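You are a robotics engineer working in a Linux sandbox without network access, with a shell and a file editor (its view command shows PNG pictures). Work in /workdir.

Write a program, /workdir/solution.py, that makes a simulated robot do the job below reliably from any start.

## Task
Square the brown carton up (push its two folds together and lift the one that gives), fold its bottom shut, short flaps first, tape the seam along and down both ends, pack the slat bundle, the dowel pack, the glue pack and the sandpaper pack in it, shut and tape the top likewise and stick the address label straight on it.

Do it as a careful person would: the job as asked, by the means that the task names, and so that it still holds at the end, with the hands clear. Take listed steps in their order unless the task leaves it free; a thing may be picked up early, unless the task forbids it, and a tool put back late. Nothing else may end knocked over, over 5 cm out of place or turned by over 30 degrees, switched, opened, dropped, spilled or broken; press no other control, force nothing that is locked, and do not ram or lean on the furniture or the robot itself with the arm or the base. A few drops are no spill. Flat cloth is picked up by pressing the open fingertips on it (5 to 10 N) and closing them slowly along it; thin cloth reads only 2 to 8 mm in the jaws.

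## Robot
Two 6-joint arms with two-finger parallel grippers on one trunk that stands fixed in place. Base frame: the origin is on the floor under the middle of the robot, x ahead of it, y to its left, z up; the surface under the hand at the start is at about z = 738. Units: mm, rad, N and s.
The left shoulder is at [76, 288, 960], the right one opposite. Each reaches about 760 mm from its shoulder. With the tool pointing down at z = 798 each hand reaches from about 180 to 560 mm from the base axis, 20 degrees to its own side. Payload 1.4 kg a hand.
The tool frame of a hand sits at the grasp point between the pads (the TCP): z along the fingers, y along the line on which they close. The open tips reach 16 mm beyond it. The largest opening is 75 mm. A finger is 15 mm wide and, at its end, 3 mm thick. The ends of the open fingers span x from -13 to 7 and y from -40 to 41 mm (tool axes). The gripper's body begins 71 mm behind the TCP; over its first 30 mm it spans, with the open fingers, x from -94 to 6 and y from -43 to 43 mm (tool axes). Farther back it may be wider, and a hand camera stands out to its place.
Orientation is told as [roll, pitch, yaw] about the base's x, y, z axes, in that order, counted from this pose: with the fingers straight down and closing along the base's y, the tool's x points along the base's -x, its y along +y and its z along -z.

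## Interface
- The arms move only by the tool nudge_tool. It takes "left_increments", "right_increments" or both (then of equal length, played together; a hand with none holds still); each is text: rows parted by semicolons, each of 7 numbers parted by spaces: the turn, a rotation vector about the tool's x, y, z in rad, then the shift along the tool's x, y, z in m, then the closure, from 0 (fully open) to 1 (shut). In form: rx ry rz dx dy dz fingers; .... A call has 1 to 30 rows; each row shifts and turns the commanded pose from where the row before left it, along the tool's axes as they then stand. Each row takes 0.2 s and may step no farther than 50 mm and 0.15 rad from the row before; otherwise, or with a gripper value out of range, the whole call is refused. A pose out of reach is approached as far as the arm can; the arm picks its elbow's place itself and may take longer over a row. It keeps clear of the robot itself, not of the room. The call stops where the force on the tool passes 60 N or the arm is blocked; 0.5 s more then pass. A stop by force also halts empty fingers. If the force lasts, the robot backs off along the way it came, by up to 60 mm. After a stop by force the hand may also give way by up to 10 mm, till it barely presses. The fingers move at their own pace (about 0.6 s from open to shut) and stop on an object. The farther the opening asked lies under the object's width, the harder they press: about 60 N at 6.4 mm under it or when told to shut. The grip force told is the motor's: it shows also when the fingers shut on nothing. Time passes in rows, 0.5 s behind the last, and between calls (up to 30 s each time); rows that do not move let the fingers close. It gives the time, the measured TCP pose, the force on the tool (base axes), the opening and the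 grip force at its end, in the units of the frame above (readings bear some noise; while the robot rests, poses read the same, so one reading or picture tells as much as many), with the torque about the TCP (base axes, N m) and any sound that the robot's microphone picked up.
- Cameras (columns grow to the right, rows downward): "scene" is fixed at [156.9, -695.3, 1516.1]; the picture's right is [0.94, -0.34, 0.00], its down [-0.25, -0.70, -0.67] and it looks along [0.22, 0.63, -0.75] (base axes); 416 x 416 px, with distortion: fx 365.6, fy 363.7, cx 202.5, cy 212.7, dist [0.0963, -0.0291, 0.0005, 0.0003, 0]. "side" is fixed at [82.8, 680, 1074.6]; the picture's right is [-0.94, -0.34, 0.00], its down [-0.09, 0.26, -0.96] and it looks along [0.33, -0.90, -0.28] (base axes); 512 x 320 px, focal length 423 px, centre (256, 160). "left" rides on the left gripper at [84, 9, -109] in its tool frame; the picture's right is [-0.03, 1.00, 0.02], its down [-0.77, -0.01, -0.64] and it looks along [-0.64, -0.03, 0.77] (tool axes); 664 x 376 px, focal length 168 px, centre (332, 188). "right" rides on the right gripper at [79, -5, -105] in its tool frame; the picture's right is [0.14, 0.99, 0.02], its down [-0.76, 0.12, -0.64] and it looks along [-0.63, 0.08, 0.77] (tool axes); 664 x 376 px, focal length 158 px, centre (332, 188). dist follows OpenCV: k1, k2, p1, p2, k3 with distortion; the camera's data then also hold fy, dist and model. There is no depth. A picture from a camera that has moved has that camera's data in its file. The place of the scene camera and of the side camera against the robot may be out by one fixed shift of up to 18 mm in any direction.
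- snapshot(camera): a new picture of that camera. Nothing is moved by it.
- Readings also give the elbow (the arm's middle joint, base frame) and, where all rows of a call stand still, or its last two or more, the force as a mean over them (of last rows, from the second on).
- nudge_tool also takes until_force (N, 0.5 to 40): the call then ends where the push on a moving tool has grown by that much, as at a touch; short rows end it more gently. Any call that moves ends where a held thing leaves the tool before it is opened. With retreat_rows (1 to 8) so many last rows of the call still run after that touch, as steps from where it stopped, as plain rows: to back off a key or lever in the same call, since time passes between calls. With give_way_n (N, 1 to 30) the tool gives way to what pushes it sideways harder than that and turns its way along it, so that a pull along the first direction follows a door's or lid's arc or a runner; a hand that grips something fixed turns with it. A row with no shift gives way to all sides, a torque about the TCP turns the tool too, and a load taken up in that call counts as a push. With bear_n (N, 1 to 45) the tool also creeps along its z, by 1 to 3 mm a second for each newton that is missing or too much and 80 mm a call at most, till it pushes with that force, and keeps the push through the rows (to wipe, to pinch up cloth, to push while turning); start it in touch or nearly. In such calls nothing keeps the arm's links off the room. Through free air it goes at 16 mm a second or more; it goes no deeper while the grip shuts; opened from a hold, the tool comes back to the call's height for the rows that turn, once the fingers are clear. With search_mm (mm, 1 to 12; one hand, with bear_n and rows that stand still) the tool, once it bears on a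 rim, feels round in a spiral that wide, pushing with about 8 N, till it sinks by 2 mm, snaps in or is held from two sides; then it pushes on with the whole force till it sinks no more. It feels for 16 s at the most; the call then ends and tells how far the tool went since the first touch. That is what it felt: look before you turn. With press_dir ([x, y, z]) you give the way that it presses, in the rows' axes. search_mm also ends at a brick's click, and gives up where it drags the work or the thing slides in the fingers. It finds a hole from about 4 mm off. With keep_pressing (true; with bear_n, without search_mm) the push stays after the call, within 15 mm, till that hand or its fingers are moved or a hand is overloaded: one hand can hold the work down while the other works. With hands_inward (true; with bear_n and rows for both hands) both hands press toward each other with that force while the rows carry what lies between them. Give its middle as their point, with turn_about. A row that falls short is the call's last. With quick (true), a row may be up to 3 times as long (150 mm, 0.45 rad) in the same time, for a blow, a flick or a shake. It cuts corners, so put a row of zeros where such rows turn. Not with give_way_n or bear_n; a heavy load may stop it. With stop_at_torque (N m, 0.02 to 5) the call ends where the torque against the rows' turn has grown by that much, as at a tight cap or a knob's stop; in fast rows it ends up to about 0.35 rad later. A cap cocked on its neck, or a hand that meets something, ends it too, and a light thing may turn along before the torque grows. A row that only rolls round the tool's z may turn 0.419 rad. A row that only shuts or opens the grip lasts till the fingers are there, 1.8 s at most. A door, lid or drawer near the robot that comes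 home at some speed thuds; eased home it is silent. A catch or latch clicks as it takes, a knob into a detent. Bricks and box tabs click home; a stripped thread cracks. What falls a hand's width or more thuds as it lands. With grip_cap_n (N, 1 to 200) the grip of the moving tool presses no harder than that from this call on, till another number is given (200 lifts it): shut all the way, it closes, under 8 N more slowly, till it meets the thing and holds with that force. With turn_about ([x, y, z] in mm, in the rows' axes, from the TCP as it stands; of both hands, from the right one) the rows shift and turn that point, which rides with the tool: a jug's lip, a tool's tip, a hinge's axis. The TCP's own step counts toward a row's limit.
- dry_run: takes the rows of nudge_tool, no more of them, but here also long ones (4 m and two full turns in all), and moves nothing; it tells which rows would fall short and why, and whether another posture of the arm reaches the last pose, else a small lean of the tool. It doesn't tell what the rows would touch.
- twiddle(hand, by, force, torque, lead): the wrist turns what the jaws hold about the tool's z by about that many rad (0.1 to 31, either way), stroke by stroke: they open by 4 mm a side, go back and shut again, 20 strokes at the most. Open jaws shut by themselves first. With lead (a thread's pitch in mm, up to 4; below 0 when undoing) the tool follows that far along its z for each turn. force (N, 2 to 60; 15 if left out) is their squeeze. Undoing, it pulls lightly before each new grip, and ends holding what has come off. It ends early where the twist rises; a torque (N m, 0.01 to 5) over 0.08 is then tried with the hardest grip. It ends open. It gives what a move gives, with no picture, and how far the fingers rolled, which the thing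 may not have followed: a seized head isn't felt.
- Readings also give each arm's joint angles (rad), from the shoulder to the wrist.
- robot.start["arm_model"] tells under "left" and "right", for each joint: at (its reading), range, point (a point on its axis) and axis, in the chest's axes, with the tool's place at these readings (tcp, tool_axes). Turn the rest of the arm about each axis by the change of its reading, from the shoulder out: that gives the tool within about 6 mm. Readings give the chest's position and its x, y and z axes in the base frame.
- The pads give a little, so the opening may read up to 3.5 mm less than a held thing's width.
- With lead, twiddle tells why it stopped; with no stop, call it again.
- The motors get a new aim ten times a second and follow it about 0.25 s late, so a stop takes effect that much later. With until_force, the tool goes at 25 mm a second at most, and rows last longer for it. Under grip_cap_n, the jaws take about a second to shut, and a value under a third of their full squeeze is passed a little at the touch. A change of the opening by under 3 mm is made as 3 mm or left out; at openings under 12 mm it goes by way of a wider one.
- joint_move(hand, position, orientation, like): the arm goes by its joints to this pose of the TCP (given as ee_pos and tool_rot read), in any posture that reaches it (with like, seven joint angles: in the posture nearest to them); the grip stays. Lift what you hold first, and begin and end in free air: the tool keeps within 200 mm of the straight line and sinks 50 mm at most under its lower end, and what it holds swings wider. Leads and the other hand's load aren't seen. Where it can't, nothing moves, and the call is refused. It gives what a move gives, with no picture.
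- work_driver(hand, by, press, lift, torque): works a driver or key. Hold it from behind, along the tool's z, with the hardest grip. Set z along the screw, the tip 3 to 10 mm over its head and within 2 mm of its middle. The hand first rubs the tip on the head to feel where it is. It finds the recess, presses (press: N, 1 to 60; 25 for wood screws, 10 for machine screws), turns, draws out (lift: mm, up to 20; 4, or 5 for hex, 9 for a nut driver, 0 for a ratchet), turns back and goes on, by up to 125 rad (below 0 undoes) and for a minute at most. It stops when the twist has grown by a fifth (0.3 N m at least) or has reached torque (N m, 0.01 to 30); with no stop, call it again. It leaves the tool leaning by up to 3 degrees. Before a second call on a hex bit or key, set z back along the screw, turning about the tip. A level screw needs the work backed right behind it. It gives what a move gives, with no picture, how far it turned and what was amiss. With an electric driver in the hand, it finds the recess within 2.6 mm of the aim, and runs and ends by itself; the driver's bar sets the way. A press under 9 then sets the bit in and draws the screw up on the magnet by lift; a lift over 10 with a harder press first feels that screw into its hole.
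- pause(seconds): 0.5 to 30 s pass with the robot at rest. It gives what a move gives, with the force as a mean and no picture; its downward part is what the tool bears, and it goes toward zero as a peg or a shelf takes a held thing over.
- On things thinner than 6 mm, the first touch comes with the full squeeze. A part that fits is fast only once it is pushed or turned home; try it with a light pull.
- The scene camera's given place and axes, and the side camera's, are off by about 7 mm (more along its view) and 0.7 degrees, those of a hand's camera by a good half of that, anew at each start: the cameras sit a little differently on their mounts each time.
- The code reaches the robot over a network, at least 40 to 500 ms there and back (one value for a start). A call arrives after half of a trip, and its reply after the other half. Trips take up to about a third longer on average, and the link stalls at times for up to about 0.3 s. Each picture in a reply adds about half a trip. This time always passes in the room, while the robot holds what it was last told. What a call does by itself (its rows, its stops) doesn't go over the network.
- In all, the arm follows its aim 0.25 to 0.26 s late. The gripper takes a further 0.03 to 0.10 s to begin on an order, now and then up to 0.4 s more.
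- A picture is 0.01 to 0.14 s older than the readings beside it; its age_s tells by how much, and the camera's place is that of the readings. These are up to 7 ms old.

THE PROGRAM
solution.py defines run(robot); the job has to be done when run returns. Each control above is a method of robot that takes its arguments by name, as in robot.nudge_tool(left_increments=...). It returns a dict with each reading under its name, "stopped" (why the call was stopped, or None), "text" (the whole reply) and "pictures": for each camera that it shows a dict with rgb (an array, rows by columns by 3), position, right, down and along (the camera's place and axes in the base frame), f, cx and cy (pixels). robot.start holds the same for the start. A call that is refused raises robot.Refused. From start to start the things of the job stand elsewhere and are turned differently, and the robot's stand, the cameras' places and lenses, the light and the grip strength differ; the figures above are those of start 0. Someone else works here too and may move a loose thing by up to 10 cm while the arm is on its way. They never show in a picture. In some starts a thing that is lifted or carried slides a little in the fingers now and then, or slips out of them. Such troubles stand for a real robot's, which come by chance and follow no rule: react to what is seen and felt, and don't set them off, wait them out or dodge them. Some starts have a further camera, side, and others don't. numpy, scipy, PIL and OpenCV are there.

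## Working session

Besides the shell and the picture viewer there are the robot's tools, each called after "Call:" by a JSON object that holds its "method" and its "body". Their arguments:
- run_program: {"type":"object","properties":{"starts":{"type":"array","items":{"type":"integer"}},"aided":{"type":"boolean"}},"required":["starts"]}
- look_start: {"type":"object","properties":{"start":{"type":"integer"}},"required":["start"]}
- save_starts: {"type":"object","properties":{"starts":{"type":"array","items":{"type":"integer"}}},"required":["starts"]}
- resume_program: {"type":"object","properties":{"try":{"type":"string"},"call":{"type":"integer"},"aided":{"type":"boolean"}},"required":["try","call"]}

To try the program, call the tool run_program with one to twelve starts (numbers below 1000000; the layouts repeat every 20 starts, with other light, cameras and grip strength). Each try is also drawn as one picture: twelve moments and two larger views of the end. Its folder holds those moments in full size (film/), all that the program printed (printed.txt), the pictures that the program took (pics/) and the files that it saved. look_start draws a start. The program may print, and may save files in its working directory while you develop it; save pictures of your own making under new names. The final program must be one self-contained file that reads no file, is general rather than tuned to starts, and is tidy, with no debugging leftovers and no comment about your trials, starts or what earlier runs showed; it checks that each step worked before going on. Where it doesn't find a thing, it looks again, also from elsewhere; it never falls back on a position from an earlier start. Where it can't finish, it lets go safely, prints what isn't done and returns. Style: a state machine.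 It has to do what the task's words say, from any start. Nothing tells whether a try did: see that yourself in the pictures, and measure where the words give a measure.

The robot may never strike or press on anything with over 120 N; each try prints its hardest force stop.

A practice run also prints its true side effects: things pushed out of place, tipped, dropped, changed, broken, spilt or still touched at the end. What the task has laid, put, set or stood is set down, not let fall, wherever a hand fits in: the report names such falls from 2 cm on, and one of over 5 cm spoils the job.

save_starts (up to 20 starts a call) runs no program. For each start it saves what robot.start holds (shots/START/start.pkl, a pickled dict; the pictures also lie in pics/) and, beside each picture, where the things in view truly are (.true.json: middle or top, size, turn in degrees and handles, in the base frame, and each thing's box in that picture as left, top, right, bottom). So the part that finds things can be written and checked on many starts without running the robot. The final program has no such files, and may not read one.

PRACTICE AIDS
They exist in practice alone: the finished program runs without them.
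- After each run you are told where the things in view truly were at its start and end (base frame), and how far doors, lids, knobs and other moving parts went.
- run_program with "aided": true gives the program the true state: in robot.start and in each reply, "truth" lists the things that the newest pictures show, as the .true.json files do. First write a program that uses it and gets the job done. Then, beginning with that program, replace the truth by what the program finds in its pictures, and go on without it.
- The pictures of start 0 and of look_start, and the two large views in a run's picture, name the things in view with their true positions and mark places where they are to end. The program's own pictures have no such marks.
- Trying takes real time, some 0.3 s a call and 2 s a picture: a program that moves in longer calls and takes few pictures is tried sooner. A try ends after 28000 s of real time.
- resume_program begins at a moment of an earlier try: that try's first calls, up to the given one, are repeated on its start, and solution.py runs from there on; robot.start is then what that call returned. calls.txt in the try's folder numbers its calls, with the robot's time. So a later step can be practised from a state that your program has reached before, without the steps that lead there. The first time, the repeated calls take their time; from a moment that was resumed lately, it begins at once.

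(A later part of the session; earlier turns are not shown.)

```bash
cd /workdir; ls; ls dev
```

```text
__pycache__
dev
pics
runs
shots
solution.py
start0
arms.py
body.py
c.sh
cal0.py
cal1.py
cal2.py
cal3.py
cal4.py
cal5.py
cmd.py
crop.py
design.py
e_047_start12.pkl
e_047_start5.pkl
e_047_start6.pkl
fake.py
fit0.py
gun.py
kin.py
lay.pkl
lay.py
mkx.sh
o.sh
over.py
p_047_start12.pkl
p_047_start5.pkl
p_047_start6.pkl
sheet.py
sight.py
t1.py
t2.py
t3.py
t4.py
t5.py
t6.py
t7.py
t8.py
t9.py
viz.py
x0.py
x1.py
x_flip1.py
x_flip2.py
x_tape.py
xlib.py
```

```bash
cd /workdir/dev; cat kin.py body.py
```

```text
import itertools
import math
import re
import numpy as np
import cv2
from scipy.spatial.distance import cdist
from scipy.spatial.transform import Rotation
from scipy.optimize import least_squares

# ---------------------------------------------------------------- geometry
HANDS = ("left", "right")
OTHER = {"left": "right", "right": "left"}
SIDE = {"left": 1.0, "right": -1.0}
DOWN = np.diag([-1.0, 1.0, -1.0])
EX, EY, EZ = np.eye(3)
rad = math.radians


def vec(*values):
    return np.array(values, float)


def unit(v):
    v = np.asarray(v, float)
    return v / np.linalg.norm(v)


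def turn(axis, angle):
    """Rotation matrix about an axis."""
    return cv2.Rodrigues(unit(axis) * float(angle))[0]


def from_rotvec(v):
    return cv2.Rodrigues(np.asarray(v, float))[0]


def to_rotvec(R):
    return Rotation.from_matrix(R).as_rotvec()


def frame(p, R=np.eye(3)):
    """4 x 4 poses from positions and rotations."""
    p, R = np.asarray(p, float), np.asarray(R, float)
    T = np.zeros(np.broadcast_shapes(p.shape[:-1], R.shape[:-2]) + (4, 4))
    T[..., :3, :3], T[..., :3, 3], T[..., 3, 3] = R, p, 1
    return T


def inverse(T):
    return frame(-T[:3, :3].T @ T[:3, 3], T[:3, :3].T)


def apply(T, points):
    return np.asarray(points, float) @ T[:3, :3].T + T[:3, 3]


def shifted(T, by):
    return frame(T[:3, 3] + by, T[:3, :3])


def blend(A, B, s):
    """The pose a share s of the way from A to B."""
    return frame(A[:3, 3] + s * (B[:3, 3] - A[:3, 3]),
                 A[:3, :3] @ from_rotvec(s * to_rotvec(A[:3, :3].T @ B[:3, :3])))


def aim(fingers, camera):
    """Tool axes with the fingers along one direction and the camera's side toward another."""
    z = unit(fingers)
    x = unit(np.asarray(camera, float) - z * (z @ np.asarray(camera, float)))
    return np.column_stack([x, np.cross(z, x), z])


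def wrap(angle, period=2 * math.pi):
    return (angle + period / 2) % period - period / 2


# ---------------------------------------------------------------- arm kinematics
UPPER_ARM, FOREARM, FOREARM_BEND, WRIST_LINK = 264.0, 252.24, 0.2402, 73.9
WRIST_IN_TOOL = vec(-44.0, 0.0, -166.4)
JOINT_LOW = vec(-2.583, -1.536, 0.035, -1.536, 0.035, -2.059)
JOINT_HIGH = vec(3.019, 2.059, 3.054, 1.536, 3.107, 2.059)
MIRROR = np.diag([1.0, -1.0, 1.0, 1.0])


def arm_points(hand, q):
    """Shoulder, elbow and the two wrist joints."""
    out = vec(math.cos(q[0]), -SIDE[hand] * math.sin(q[0]), 0)
    points = [vec(60, 300 * SIDE[hand], 960) + 20 * out]
    for length, lean in ((UPPER_ARM, q[1]), (FOREARM, q[1] + q[2] - FOREARM_BEND), (WRIST_LINK, q[1] + q[2] + q[3])):
        points.append(points[-1] + length * (math.sin(lean) * out + math.cos(lean) * EZ))
    return np.array(points)


def tool_pose(hand, q):
    R = turn(EZ, q[0]) @ turn(EY, q[1] + q[2] + q[3]) @ turn(EX, q[4] - math.pi / 2) @ turn(EZ, q[5])
    T = frame(arm_points("right", q)[3] - R @ WRIST_IN_TOOL, R)
    return MIRROR @ T @ MIRROR if hand == "left" else T


def joints_for(hand, T):
    """Joint angles for tool poses, and the room (rad) left to the nearest limit; below 0 is out of reach."""
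    T = MIRROR @ T @ MIRROR if hand == "left" else np.asarray(T)
    w = T[..., :3, :3] @ WRIST_IN_TOOL + T[..., :3, 3] - (60, -300, 960)
    q1 = np.arctan2(w[..., 1], w[..., 0])
    c, s = np.cos(q1)[..., None], np.sin(q1)[..., None]
    out, across = c * T[..., 0, :3] + s * T[..., 1, :3], c * T[..., 1, :3] - s * T[..., 0, :3]
    lean = np.arctan2(out[..., 2], T[..., 2, 2]) % (2 * math.pi)
    q5 = np.arccos(np.clip(across[..., 2], -1, 1))
    q6 = np.arctan2(across[..., 0], across[..., 1])
    r = np.hypot(w[..., 0], w[..., 1]) - 20 - WRIST_LINK * np.sin(lean)
    z = w[..., 2] - WRIST_LINK * np.cos(lean)
    cos_bend = (r * r + z * z - UPPER_ARM ** 2 - FOREARM ** 2) / (2 * UPPER_ARM * FOREARM)
    bend = np.arccos(np.clip(cos_bend, -1, 1))
    q2 = np.arctan2(r, z) - np.arctan2(FOREARM * np.sin(bend), UPPER_ARM + FOREARM * np.cos(bend))
    q3 = bend + FOREARM_BEND
    q = np.stack([q1, q2, q3, lean - q2 - q3, q5, q6], -1)
    return q, np.minimum(2.0 * (0.99 - cos_bend), np.minimum(q - JOINT_LOW, JOINT_HIGH - q).min(-1))


JOINT_STIFFNESS = vec(80, 80, 80, 10, 10, 10)       # N m / rad


def jacobian(hand, q, point):
    """How a point of the tool (m) and the tool's turn (rad) follow the joints."""
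    T = tool_pose(hand, q)
    J = np.zeros((6, 6))
    for j in range(6):
        Tj = tool_pose(hand, q + 1e-5 * np.eye(6)[j])
        W = (Tj[:3, :3] @ T[:3, :3].T) / 1e-5
        J[:, j] = [*((apply(Tj, point) - apply(T, point)) / 1e-2), W[2, 1], W[0, 2], W[1, 0]]
    return J


def leaning(hand, T, force, point=(0, 0, 0), torque=(0, 0, 0)):
    """The command with which the soft arm stands at T while it exerts a force at a point of the tool."""
    q = joints_for(hand, T)[0]
    return tool_pose(hand, q + jacobian(hand, q, point).T @ np.r_[force, torque] / JOINT_STIFFNESS)


# ---------------------------------------------------------------- the robot's shape
def _rod(a, b, r0, r1, n):
    return [[*(np.array(a) + (np.array(b) - a) * s), r0 + (r1 - r0) * s] for s in np.linspace(0, 1, n)]


# Balls (x, y, z, radius) in tool axes. Those of a finger are for shut jaws, on the side of +y.
FINGER_BALLS = np.array([[-3, 0, 10, 6], [-5, 1, -4, 9], [-6, 3, -22, 12], [-28, 3, -24, 11], [-10, 6, -46, 17],
                         [-38, 6, -48, 16], [-62, 6, -56, 13]], float)
HAND_BALLS = np.array([[x, y, -86, 22] for x in (-12, -44, -76) for y in (-25, 25)]
                      + _rod((-44, 0, -115), (-44, 0, -175), 34, 38, 3)
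                      + _rod((5, 0, -135), (55, 0, -128), 12, 12, 3) + [[84, 0, -114, 24]], float)
NO_BALLS = np.zeros((0, 4))
TRUNK = [(frame((45, 0, 426)), vec(122, 442, 426)), (frame((-40, 0, 1300)), vec(45, 45, 450))]


def arm_balls(hand, q, opening, carried=NO_BALLS):
    """Balls that cover an arm, for many postures at once: (postures, balls, 4)."""
    q = np.atleast_2d(q)
    zero = np.zeros(len(q))
    out = np.stack([np.cos(q[:, 0]), np.sin(q[:, 0]), zero], 1)
    across = np.stack([-out[:, 1], out[:, 0], zero], 1)
    along = lambda lean: np.sin(lean)[:, None] * out + np.cos(lean)[:, None] * EZ
    shoulder = vec(60, -300, 960) + 20 * out
    elbow = shoulder + UPPER_ARM * along(q[:, 1])
    knee = elbow + 75 * along(q[:, 1] + q[:, 2] - 0.9)
    wrist = elbow + FOREARM * along(q[:, 1] + q[:, 2] - FOREARM_BEND)
    lean = q[:, 1:4].sum(1)
    link, x0 = along(lean), along(lean + math.pi / 2)
    c5, s5, c6, s6 = (f(q[:, j:j + 1]) for j in (4, 5) for f in (np.cos, np.sin))
    y0, z = s5 * across - c5 * link, c5 * across + s5 * link
    axes = np.stack([c6 * x0 + s6 * y0, c6 * y0 - s6 * x0, z], 1)
    finger = FINGER_BALLS + (0, opening / 2, 0, 0)
    local = np.vstack([carried, finger, finger * (1, -1, 1, 1), HAND_BALLS])
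    places = [(wrist + WRIST_LINK * link)[:, None] + (local[:, :3] - WRIST_IN_TOOL) @ axes]
    radii = [local[:, 3]]
    for a, b, n, r in ((wrist + WRIST_LINK * link - 58 * x0, wrist, 2, 42), (wrist, knee, 5, 36), (elbow, shoulder, 6, 42)):
        places.append(a[:, None] + (b - a)[:, None] * np.linspace(0, 1, n)[None, :, None])
        radii.append(np.full(n, float(r)))
    places = np.concatenate(places, 1) * (1, -SIDE[hand], 1)
    return np.concatenate([places, np.broadcast_to(np.concatenate(radii)[None, :, None], places.shape[:2] + (1,))], 2)


def gap_to_box(balls, pose, half):
    """Distance of each ball from a box; below 0 inside it."""
    d = np.abs((balls[..., :3] - pose[:3, 3]) @ pose[:3, :3]) - half
    return np.linalg.norm(np.maximum(d, 0), axis=-1) + np.minimum(d.max(-1), 0) - balls[..., 3]


def gap_between(a, b):
    """Least distance between two sets of balls, for each posture."""
    d = np.linalg.norm(a[:, :, None, :3] - b[:, None, :, :3], axis=-1) - a[:, :, None, 3] - b[:, None, :, 3]
    return d.min((1, 2))


def gap_to_self(hand, balls):
    """Least distance of an arm from the trunk, and of its hand from its own upper arm."""
    foot = np.broadcast_to(vec(60, 300 * SIDE[hand], 900, 55), (len(balls), 1, 4))
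    own = gap_between(balls[:, :-13], np.concatenate([balls[:, -6:], foot], 1))
    return np.min([own] + [gap_to_box(balls[:, :-3], *box).min(1) for box in TRUNK], 0)


def find_path(start, goal, gap, margin=35.0):
    """Postures from start to goal that keep clear, by two trees that grow toward each other; None if there is none."""
    low, high = JOINT_LOW + (0, 0, 0.4, 0.03, 0.2, 0.03), JOINT_HIGH - (0, 0, 0.03, 0.03, 0.2, 0.03)
    ends = np.array([start, goal])
    end_gaps = np.minimum(gap(ends) - 3, margin)

    def free(a, b):
        q = np.linspace(a, b, int(np.abs(a - b).max() / 0.03) + 2)
        from_ends = np.abs(q[:, None] - ends).max(-1)
        return (gap(q) >= np.minimum(margin, (end_gaps + 70 * from_ends).min(1))).all()

    path = [start, goal] if free(start, goal) else None
    trees, rng = ([[start]], [[goal]]), np.random.default_rng(0)
    for attempt in range(3000):
        if path:
            break
        tree, other = trees[attempt % 2], trees[1 - attempt % 2]
        q = np.clip(start + rng.random() * (goal - start) + rng.normal(size=6) * rng.uniform(0.1, 0.9), low, high)
        branch = min(tree, key=lambda b: np.abs(b[-1] - q).sum())
        q = branch[-1] + (q - branch[-1]) * min(1.0, 0.5 / np.abs(q - branch[-1]).max())
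        if free(branch[-1], q):
            tree.append(branch + [q])
            meet = min(other, key=lambda b: np.abs(b[-1] - q).sum())
            if free(q, meet[-1]):
                path = (tree[-1] + meet[::-1])[::1 if attempt % 2 == 0 else -1]
    if path and len(path) > 2:
        path = [q for a, b in zip(path, path[1:]) for q in np.linspace(a, b, 4, endpoint=False)] + [goal]
        for _ in range(60):
            i, j = sorted(rng.choice(len(path), 2, replace=False))
            if free(path[i], path[j]):
                path[i:j + 1] = np.linspace(path[i], path[j], j - i + 1)
    return path
```

```bash
cd /workdir/dev; cat sight.py arms.py x1.py
```

```text
# ---------------------------------------------------------------- the arms' and cameras' errors
JOINT_FLEX = np.radians([0, 0.05, 0.04, 0.4, 0.95, 0.7])      # per N m of the arm's own weight
ERROR_SPREAD = np.r_[np.radians([2, 0.7, 0.7, 2.5, 2, 2.5]), [3] * 3, [0.006] * 3]


def sag(q):
    """How far the links bend under their weight, unseen by the motors."""
    def energy(q):
        heights = np.r_[arm_points("right", q)[:, 2], apply(tool_pose("right", q), (-35, 0, -110))[2]]
        return 9.81e-3 * heights @ (0.6, 1.05, 0.675, 0.585, 0.75)
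    return JOINT_FLEX * (energy(q) - np.array([energy(q + 1e-4 * e) for e in np.eye(6)])) / 1e-4


class View:
    """A picture from a hand's camera."""

    def __init__(self, hand, picture, tool, joints, openings):
        self.hand, self.rgb, self.f = hand, picture["rgb"], picture["f"]
        self.centre = vec(picture["cx"], picture["cy"]) - 0.5
        axes = Rotation.from_matrix(np.column_stack([picture[k] for k in ("right", "down", "along")])).as_matrix()
        self.mount = inverse(tool) @ frame(picture["position"], axes)
        self.joints, self.openings = joints, openings

    def pose_with(self, errors):
        e = errors[self.hand]
        return tool_pose(self.hand, self.joints[self.hand] + e[:6]) @ self.mount @ frame(e[6:9], from_rotvec(e[9:]))

    def place(self, errors, carried={}):
        """Sets the camera's true pose and marks the pixels that the robot doesn't hide."""
        self.pose = self.pose_with(errors)
        balls = np.vstack([arm_balls(h, self.joints[h] + errors[h][:6], self.openings[h], carried.get(h, NO_BALLS))[0]
                           for h in HANDS])
        rows, columns = self.rgb.shape[:2]
        rays = self.rays(np.stack(np.meshgrid(np.arange(1.5, columns, 4), np.arange(1.5, rows, 4)), -1))
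        rays /= np.linalg.norm(rays, axis=-1, keepdims=True)
        toward = apply(inverse(self.pose), balls[:, :3])
        distance = np.linalg.norm(toward, axis=1)
        radius = balls[:, 3] + 3 + 0.03 * distance
        apart = distance > radius + 25
        hidden = (rays @ toward[apart].T > np.sqrt(distance[apart] ** 2 - radius[apart] ** 2)).any(-1)
        self.free = cv2.resize(np.uint8(~hidden), (columns, rows), interpolation=cv2.INTER_NEAREST)
        return self

    def rays(self, pixels):
        return np.concatenate([(pixels - self.centre) / self.f, np.ones(pixels.shape[:-1] + (1,))], -1)

    def project(self, points):
        p = (points - self.pose[:3, 3]) @ self.pose[:3, :3]
        return np.float32(p[..., :2] / np.maximum(p[..., 2:], 1.0) * self.f + self.centre)

    def sample(self, image, points):
        """An image's values at a grid of points, and which of them are seen."""
        pixels = self.project(points)
        return (cv2.remap(image, pixels, None, cv2.INTER_LINEAR, borderMode=cv2.BORDER_REPLICATE),
                cv2.remap(self.free, pixels, None, cv2.INTER_NEAREST) > 0)


PLAN_STEP, PLAN_CORNER = 1.5, vec(100, -700)


def plan_points(pixels, height):
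    """Places of pixels (column, row) of the plan, the table as seen from above."""
    xy = PLAN_CORNER + PLAN_STEP * pixels[..., ::-1]
    return np.concatenate([xy, np.full(xy.shape[:-1] + (1,), float(height))], -1)


def plan_of(view, height):
    """The view's brightness laid out on a level plane, and where that is sharp enough."""
    points = plan_points(np.stack(np.meshgrid(np.arange(934), np.arange(534)), -1), height)
    grey, seen = view.sample(np.log(view.rgb.mean(2, dtype=np.float32) + 8), points)
    return grey, seen & (np.linalg.norm(points - view.pose[:3, 3], axis=-1) < 2.6 * (view.pose[2, 3] - height))


def match_marks(views, height):
    """Pairs of plan pixels that show the same mark. It may stand above the plane, so its parallax isn't counted."""
    sift, found = cv2.SIFT_create(900, contrastThreshold=0.008, edgeThreshold=15), {}
    for i, view in enumerate(views):
        grey, seen = plan_of(view, height)
        image = np.uint8(np.clip(128 + 110 * (grey - cv2.blur(grey, (61, 61))), 0, 255))
        marks = sift.detect(image, cv2.erode(np.uint8(seen), np.ones((9, 9))))
        marks, looks = sift.compute(image, [cv2.KeyPoint(*p, size, 0, 0, octave) for p, size, octave in
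                                            sorted({(k.pt, k.size, k.octave) for k in marks})])
        if len(marks) > 20:
            found[i] = np.float32([k.pt for k in marks]), np.sqrt(looks / (looks.sum(1, keepdims=True) + 1))
    for i, j in itertools.combinations(found, 2):
        unlike = np.sqrt(np.maximum(2 - 2 * found[i][1] @ found[j][1].T, 0)) + (cdist(found[i][0], found[j][0]) > 80)
        best, (first, second) = unlike.argmin(1), np.partition(unlike, 1, axis=1)[:, :2].T
        sure = (first < 0.78 * second) & (first < 0.5) & (unlike.argmin(0)[best] == np.arange(len(best)))
        a, b = found[i][0][sure], found[j][0][best[sure]]
        warp, fits = cv2.findHomography(a, b, cv2.RANSAC, 4.0) if len(a) >= 15 else (None, None)
        if warp is not None and fits.sum() >= 12:
            near = np.linalg.norm(cv2.perspectiveTransform(a[None], warp)[0] - b, axis=1) < 16
            yield i, j, a[near], b[near], None


def match_grain(views, height):
    """Pairs of plan pixels that show the same patch of the table's grain, weighted by how well it fixes each way."""
    plans = []
    for view in views:
        grey, seen = plan_of(view, height)
        grain = cv2.GaussianBlur(grey, (0, 0), 1.0) - cv2.GaussianBlur(grey, (0, 0), 4.0)
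        plain = cv2.erode(np.uint8(seen & (np.abs(grain) < 0.075)), np.ones((33, 33)))
        plans.append((np.uint8(np.clip(128 + 1500 * grain, 0, 255)), plain[::22, ::22] > 0))
    for i, j in itertools.combinations(range(len(views)), 2):
        a = np.float32(22 * np.argwhere(plans[i][1] & plans[j][1])[:, ::-1]).copy()
        if len(a) < 5:
            continue
        b = cv2.calcOpticalFlowPyrLK(plans[i][0], plans[j][0], a, None, winSize=(29, 29), maxLevel=1)[0]
        A, B = (np.float32([cv2.getRectSubPix(plans[k][0], (29, 29), p.tolist()) for p in points]) - 128
                for k, points in ((i, a), (j, np.clip(b, 0, (933, 533)))))
        alike = (A * B).sum((1, 2)) / np.sqrt((A * A).sum((1, 2)) * (B * B).sum((1, 2)) + 1)
        sure = (alike > 0.7) & (np.linalg.norm(b - a, axis=1) < 10)
        slopes = [np.stack(np.gradient(P[sure], axis=(1, 2)), -1) for P in (A, B)]
        shared = np.einsum("nrca,nrcb->nab", *slopes)
        strength, ways = np.linalg.eigh(shared + shared.transpose(0, 2, 1))
        weight = np.sqrt(np.clip(strength / (np.abs(strength[:, 1:]) + 1), 0, 1))
        yield i, j, a[sure], b[sure], weight[:, :, None] * ways.transpose(0, 2, 1)


def fit_errors(views, matches, errors, height, tolerances):
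    """The errors and the table's height under which matched pixels meet; also the share of them that do."""
    pairs = np.array([(i, j) for i, j, a, _, _ in matches for _ in a])
    rays = [np.vstack([views[m[k]].rays(views[m[k]].project(plan_points(m[2 + k], height))) for m in matches]) for k in (0, 1)]
    weights = None if matches[0][4] is None else np.vstack([m[4] for m in matches])
    unpack = lambda x: dict(zip(HANDS, x[:24].reshape(2, 12) * ERROR_SPREAD))

    def misses(x):
        poses = np.array([view.pose_with(unpack(x)) for view in views])[pairs.T]
        ways = np.einsum("knab,knb->kna", poses[..., :3, :3], rays)
        slants, drops = ways[..., :2] / ways[..., 2:], height + 10 * x[24] - poses[..., 2, 3:]
        hits = poses[..., :2, 3] + drops * slants
        miss, parallax = hits[0] - hits[1], slants[1] - slants[0]
        spread = np.linalg.norm(parallax, axis=1) + 1e-6
        blur = np.sqrt((drops[..., 0] ** 2 * (1 + (slants ** 2).sum(-1)) ** 1.5).mean(0)) / 300
        if weights is None:
            return (miss[:, 0] * parallax[:, 1] - miss[:, 1] * parallax[:, 0]) / spread / blur
        return (np.einsum("nab,nb->na", weights, miss) / blur[:, None]).ravel()

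    x = np.r_[np.ravel([errors[h] / ERROR_SPREAD for h in HANDS]), 0.0]
    for tolerance in tolerances:
        miss = misses(x)
        trust = 1 / (1 + (miss / tolerance) ** 2) / (4 * tolerance)
        J = np.column_stack([(misses(x + 1e-3 * e) - miss) * trust / 1e-3 for e in np.eye(25)])
        J[:, 24] *= weights is not None
        x -= np.linalg.solve(J.T @ J + np.eye(25), J.T @ (miss * trust) + x)
    return unpack(x), height + 10 * x[24], np.mean(np.abs(misses(x)) < 1.0)


def calibrate(views, height):
    """Finds the joints' and cameras' errors and the table's height from overlapping views of the table."""
    errors, share = {h: np.zeros(12) for h in HANDS}, 0.0
    for match, tolerances in ((match_marks, (20, 20, 8, 8, 3, 3, 1.5, 1.5, 1, 1)), (match_grain, (6, 3, 2, 1, 1, 1)),
                              (match_grain, (2, 1, 0.5, 0.5, 0.5))):
        matches = [m for m in match([view.place(errors) for view in views], height) if len(m[2])]
        if matches:
            errors, height, share = fit_errors(views, matches, errors, height, tolerances)
            DEBUG(len(matches), sum(len(m[2]) for m in matches), round(height, 1), round(share, 2))
    for view in views:
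        view.place(errors)
    return errors, height, share


# ---------------------------------------------------------------- moving the arms
TIP = vec(-3, 0, 16)                    # the end of the shut fingers, in tool axes
CAMERA = frame((82, 0, -107), aim((-0.64, 0, 0.77), EY))
WIDEST = 75.0


class Trouble(Exception):
    """A step didn't work."""


class Arms:
    """Both arms. Poses are true ones: the errors of the motors' readings are taken out here."""

    def __init__(self, robot):
        self.robot, self.reading, self.heard = robot, robot.start, []
        self.errors = {h: np.zeros(12) for h in HANDS}
        self.opening = {h: WIDEST for h in HANDS}
        self.carried = {h: NO_BALLS for h in HANDS}
        self.weight = {h: (0.0, TIP) for h in HANDS}
        self.command = {h: self.read_pose(h) for h in HANDS}
        self.aimed = {h: self.pose(h) for h in HANDS}

    def read_pose(self, hand):
        return frame(self.reading[hand + "_ee_pos"], Rotation.from_euler("xyz", self.reading[hand + "_tool_rot"]).as_matrix() @ DOWN)

    def read_joints(self, hand):
        return np.delete(self.reading[hand + "_joint angles"], 2)

    def joints(self, hand):
        q = self.read_joints(hand)
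        strain = np.clip(q - joints_for(hand, self.command[hand])[0], -0.5, 0.5)
        return q + sag(q) + self.errors[hand][:6] + JOINT_FLEX * JOINT_STIFFNESS * strain

    def pose(self, hand):
        return tool_pose(hand, self.joints(hand))

    def tip(self, hand):
        return apply(self.pose(hand), TIP)

    def width(self, hand):
        return self.reading[hand + "_gripper_width"]

    def force(self, hand):
        return np.array(self.reading[hand + "_force"])

    def balls(self, hand):
        return arm_balls(hand, self.joints(hand), self.width(hand), self.carried[hand])

    def motor_pose(self, hand, T):
        """What the motors are told so that the loaded arm comes to a true pose."""
        q = joints_for(hand, T)[0]
        weight, centre = self.weight[hand]
        if weight:
            q = q + jacobian(hand, q, centre)[2] * weight * (1 / JOINT_STIFFNESS + JOINT_FLEX)
        return tool_pose(hand, np.clip(q - sag(q) - self.errors[hand][:6], JOINT_LOW + (0, 0, 0.3, 0.02, 0, 0.02), JOINT_HIGH - 0.02))

    def move(self, paths, step=30.0, rows=1):
        """Moves the hands together through their poses, by at most step mm in a row."""
        paths = {h: np.reshape(path, (-1, 4, 4)) for h, path in paths.items()}
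        tracks = {h: [self.command[h]] for h in paths}
        for i in range(max(map(len, paths.values()))):
            legs = {h: (tracks[h][-1], self.motor_pose(h, path[min(i, len(path) - 1)])) for h, path in paths.items()}
            changes = [inverse(A) @ B for A, B in legs.values()]
            n = math.ceil(max([rows] + [np.linalg.norm(D[:3, 3]) / step for D in changes]
                              + [np.linalg.norm(to_rotvec(D[:3, :3])) / 0.13 for D in changes]))
            for h, (A, B) in legs.items():
                tracks[h] += [blend(A, B, (k + 1) / n) for k in range(n)]
        self.aimed.update({h: path[-1] for h, path in paths.items()})
        for first in range(0, len(tracks[h]) - 1, 30):
            self.play({h: track[first:first + 31] for h, track in tracks.items()})

    def play(self, tracks):
        rows = {}
        for h, track in tracks.items():
            changes = [inverse(A) @ B for A, B in zip(track, track[1:])]
            rows[h + "_increments"] = ";".join(" ".join(f"{v:.7f}" for v in (
                *to_rotvec(D[:3, :3]), *D[:3, 3] / 1000, 1 - self.opening[h] / WIDEST)) for D in changes)
        self.reading = self.robot.nudge_tool(**rows)
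        self.command.update({h: track[-1] for h, track in tracks.items()})
        self.heard += re.findall(r"\w+", " ".join(re.findall(r"heard:(.*)", self.reading["text"])))
        if self.reading["stopped"] or "out of reach" in self.reading["text"]:
            for h in tracks:
                self.command[h] = self.read_pose(h)
                self.aimed[h] = self.pose(h)
            raise Trouble(f"the move ended early: {self.reading['stopped'] or 'out of reach'}")

    def grip(self, hand, opening):
        if opening != self.opening[hand]:
            self.opening[hand] = opening
            self.play({hand: [self.command[hand]] * 3})

    def wait(self, seconds):
        self.reading = self.robot.pause(seconds=seconds)

    def route(self, hand, goal, boxes, alone=False):
        """Poses that lead to a goal, clear of the boxes and of the other arm."""
        other = self.balls(OTHER[hand])

        def gap(q):
            balls = arm_balls(hand, q, self.width(hand), self.carried[hand])
            return np.min([gap_to_self(hand, balls), gap_between(balls, other) + (1000 if alone else -10)]
                          + [gap_to_box(balls, *box).min(1) for box in boxes], 0)

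        path = find_path(joints_for(hand, self.aimed[hand])[0], joints_for(hand, goal)[0], gap)
        if path is None:
            raise Trouble(f"the {hand} arm finds no free way")
        way = np.r_[0, np.cumsum(np.abs(np.diff(path, axis=0) * (1.4, 1.4, 1.2, 1, 1, 1)).max(1) + 1e-9)]
        shares = np.linspace(0, way[-1], int(way[-1] / 0.085) + 2)[1:]
        return [tool_pose(hand, q) for q in np.column_stack([np.interp(shares, way, angles) for angles in np.transpose(path)])]

    def travel(self, hand, goal, boxes):
        self.move({hand: self.route(hand, goal, boxes)}, step=45)
        if np.linalg.norm(self.tip(hand) - apply(goal, TIP)) > 30:
            raise Trouble(f"the {hand} arm met something on its way")

    def look(self, hand):
        picture = self.robot.snapshot(camera=hand)["pictures"][hand]
        view = View(hand, picture, self.read_pose(hand), {h: self.joints(h) - self.errors[h][:6] for h in HANDS},
                    {h: self.width(h) for h in HANDS})
        return view.place(self.errors, self.carried)
import pickle
SURVEY=[[-0.3,0.0,1.5,1.2,1.7,-0.2],[0.1, 0.5, 1.9, 1.3, 0.9, 1.1], [-0.5, 0.2, 2.2, 0.3, 1.1, 1.9], [0.1, 0.2, 2.3, -0.2, 1.3, 1.9], [0.5, 0.5, 1.4, 1.4, 2.1, 1.1], [-0.7, -0.1, 1.7, 1.3, 1.8, -0.4], [0.3, 0.6, 1.7, 1.1, 2.5, -1.6], [-0.0, 0.2, 2.3, 1.0, 2.4, -1.8], [0.7, 0.1, 2.2, 1.4, 1.6, -1.8]]
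def run(robot):
    a=Arms(robot); V=[]; tr={t['name']:t for t in robot.start['truth']}; snap=robot.snapshot
    class R:
        def __getattr__(s,n): return getattr(robot,n)
        def snapshot(s,**k): r=snap(**k); tr.update({t['name']:t for t in r['truth']}); return r
    a.robot=R()
    for i,q in enumerate(SURVEY):
        bx={h:[(frame((0,0,0)),vec(2000,2000,825)),(frame((1550,0,0)),vec(1000,2000,1020))] for h in HANDS}
        if i==0:
            for h in sorted(HANDS,key=lambda h:-a.tip(h)[1]*SIDE[h]): a.travel(h,tool_pose(h,q),bx[h])
        else: a.move({h:a.route(h,tool_pose(h,q),bx[h]+[(frame((0,-1000*SIDE[h],0)),vec(2000,1000,3000))],True) for h in HANDS},step=45)
        V+=[a.look(h) for h in HANDS]
        for h in HANDS: a.grip(h,0.)
    pickle.dump(([{k:w for k,w in v.__dict__.items() if k!='free'} for v in V],tr),open('survey.pkl','wb'))
```

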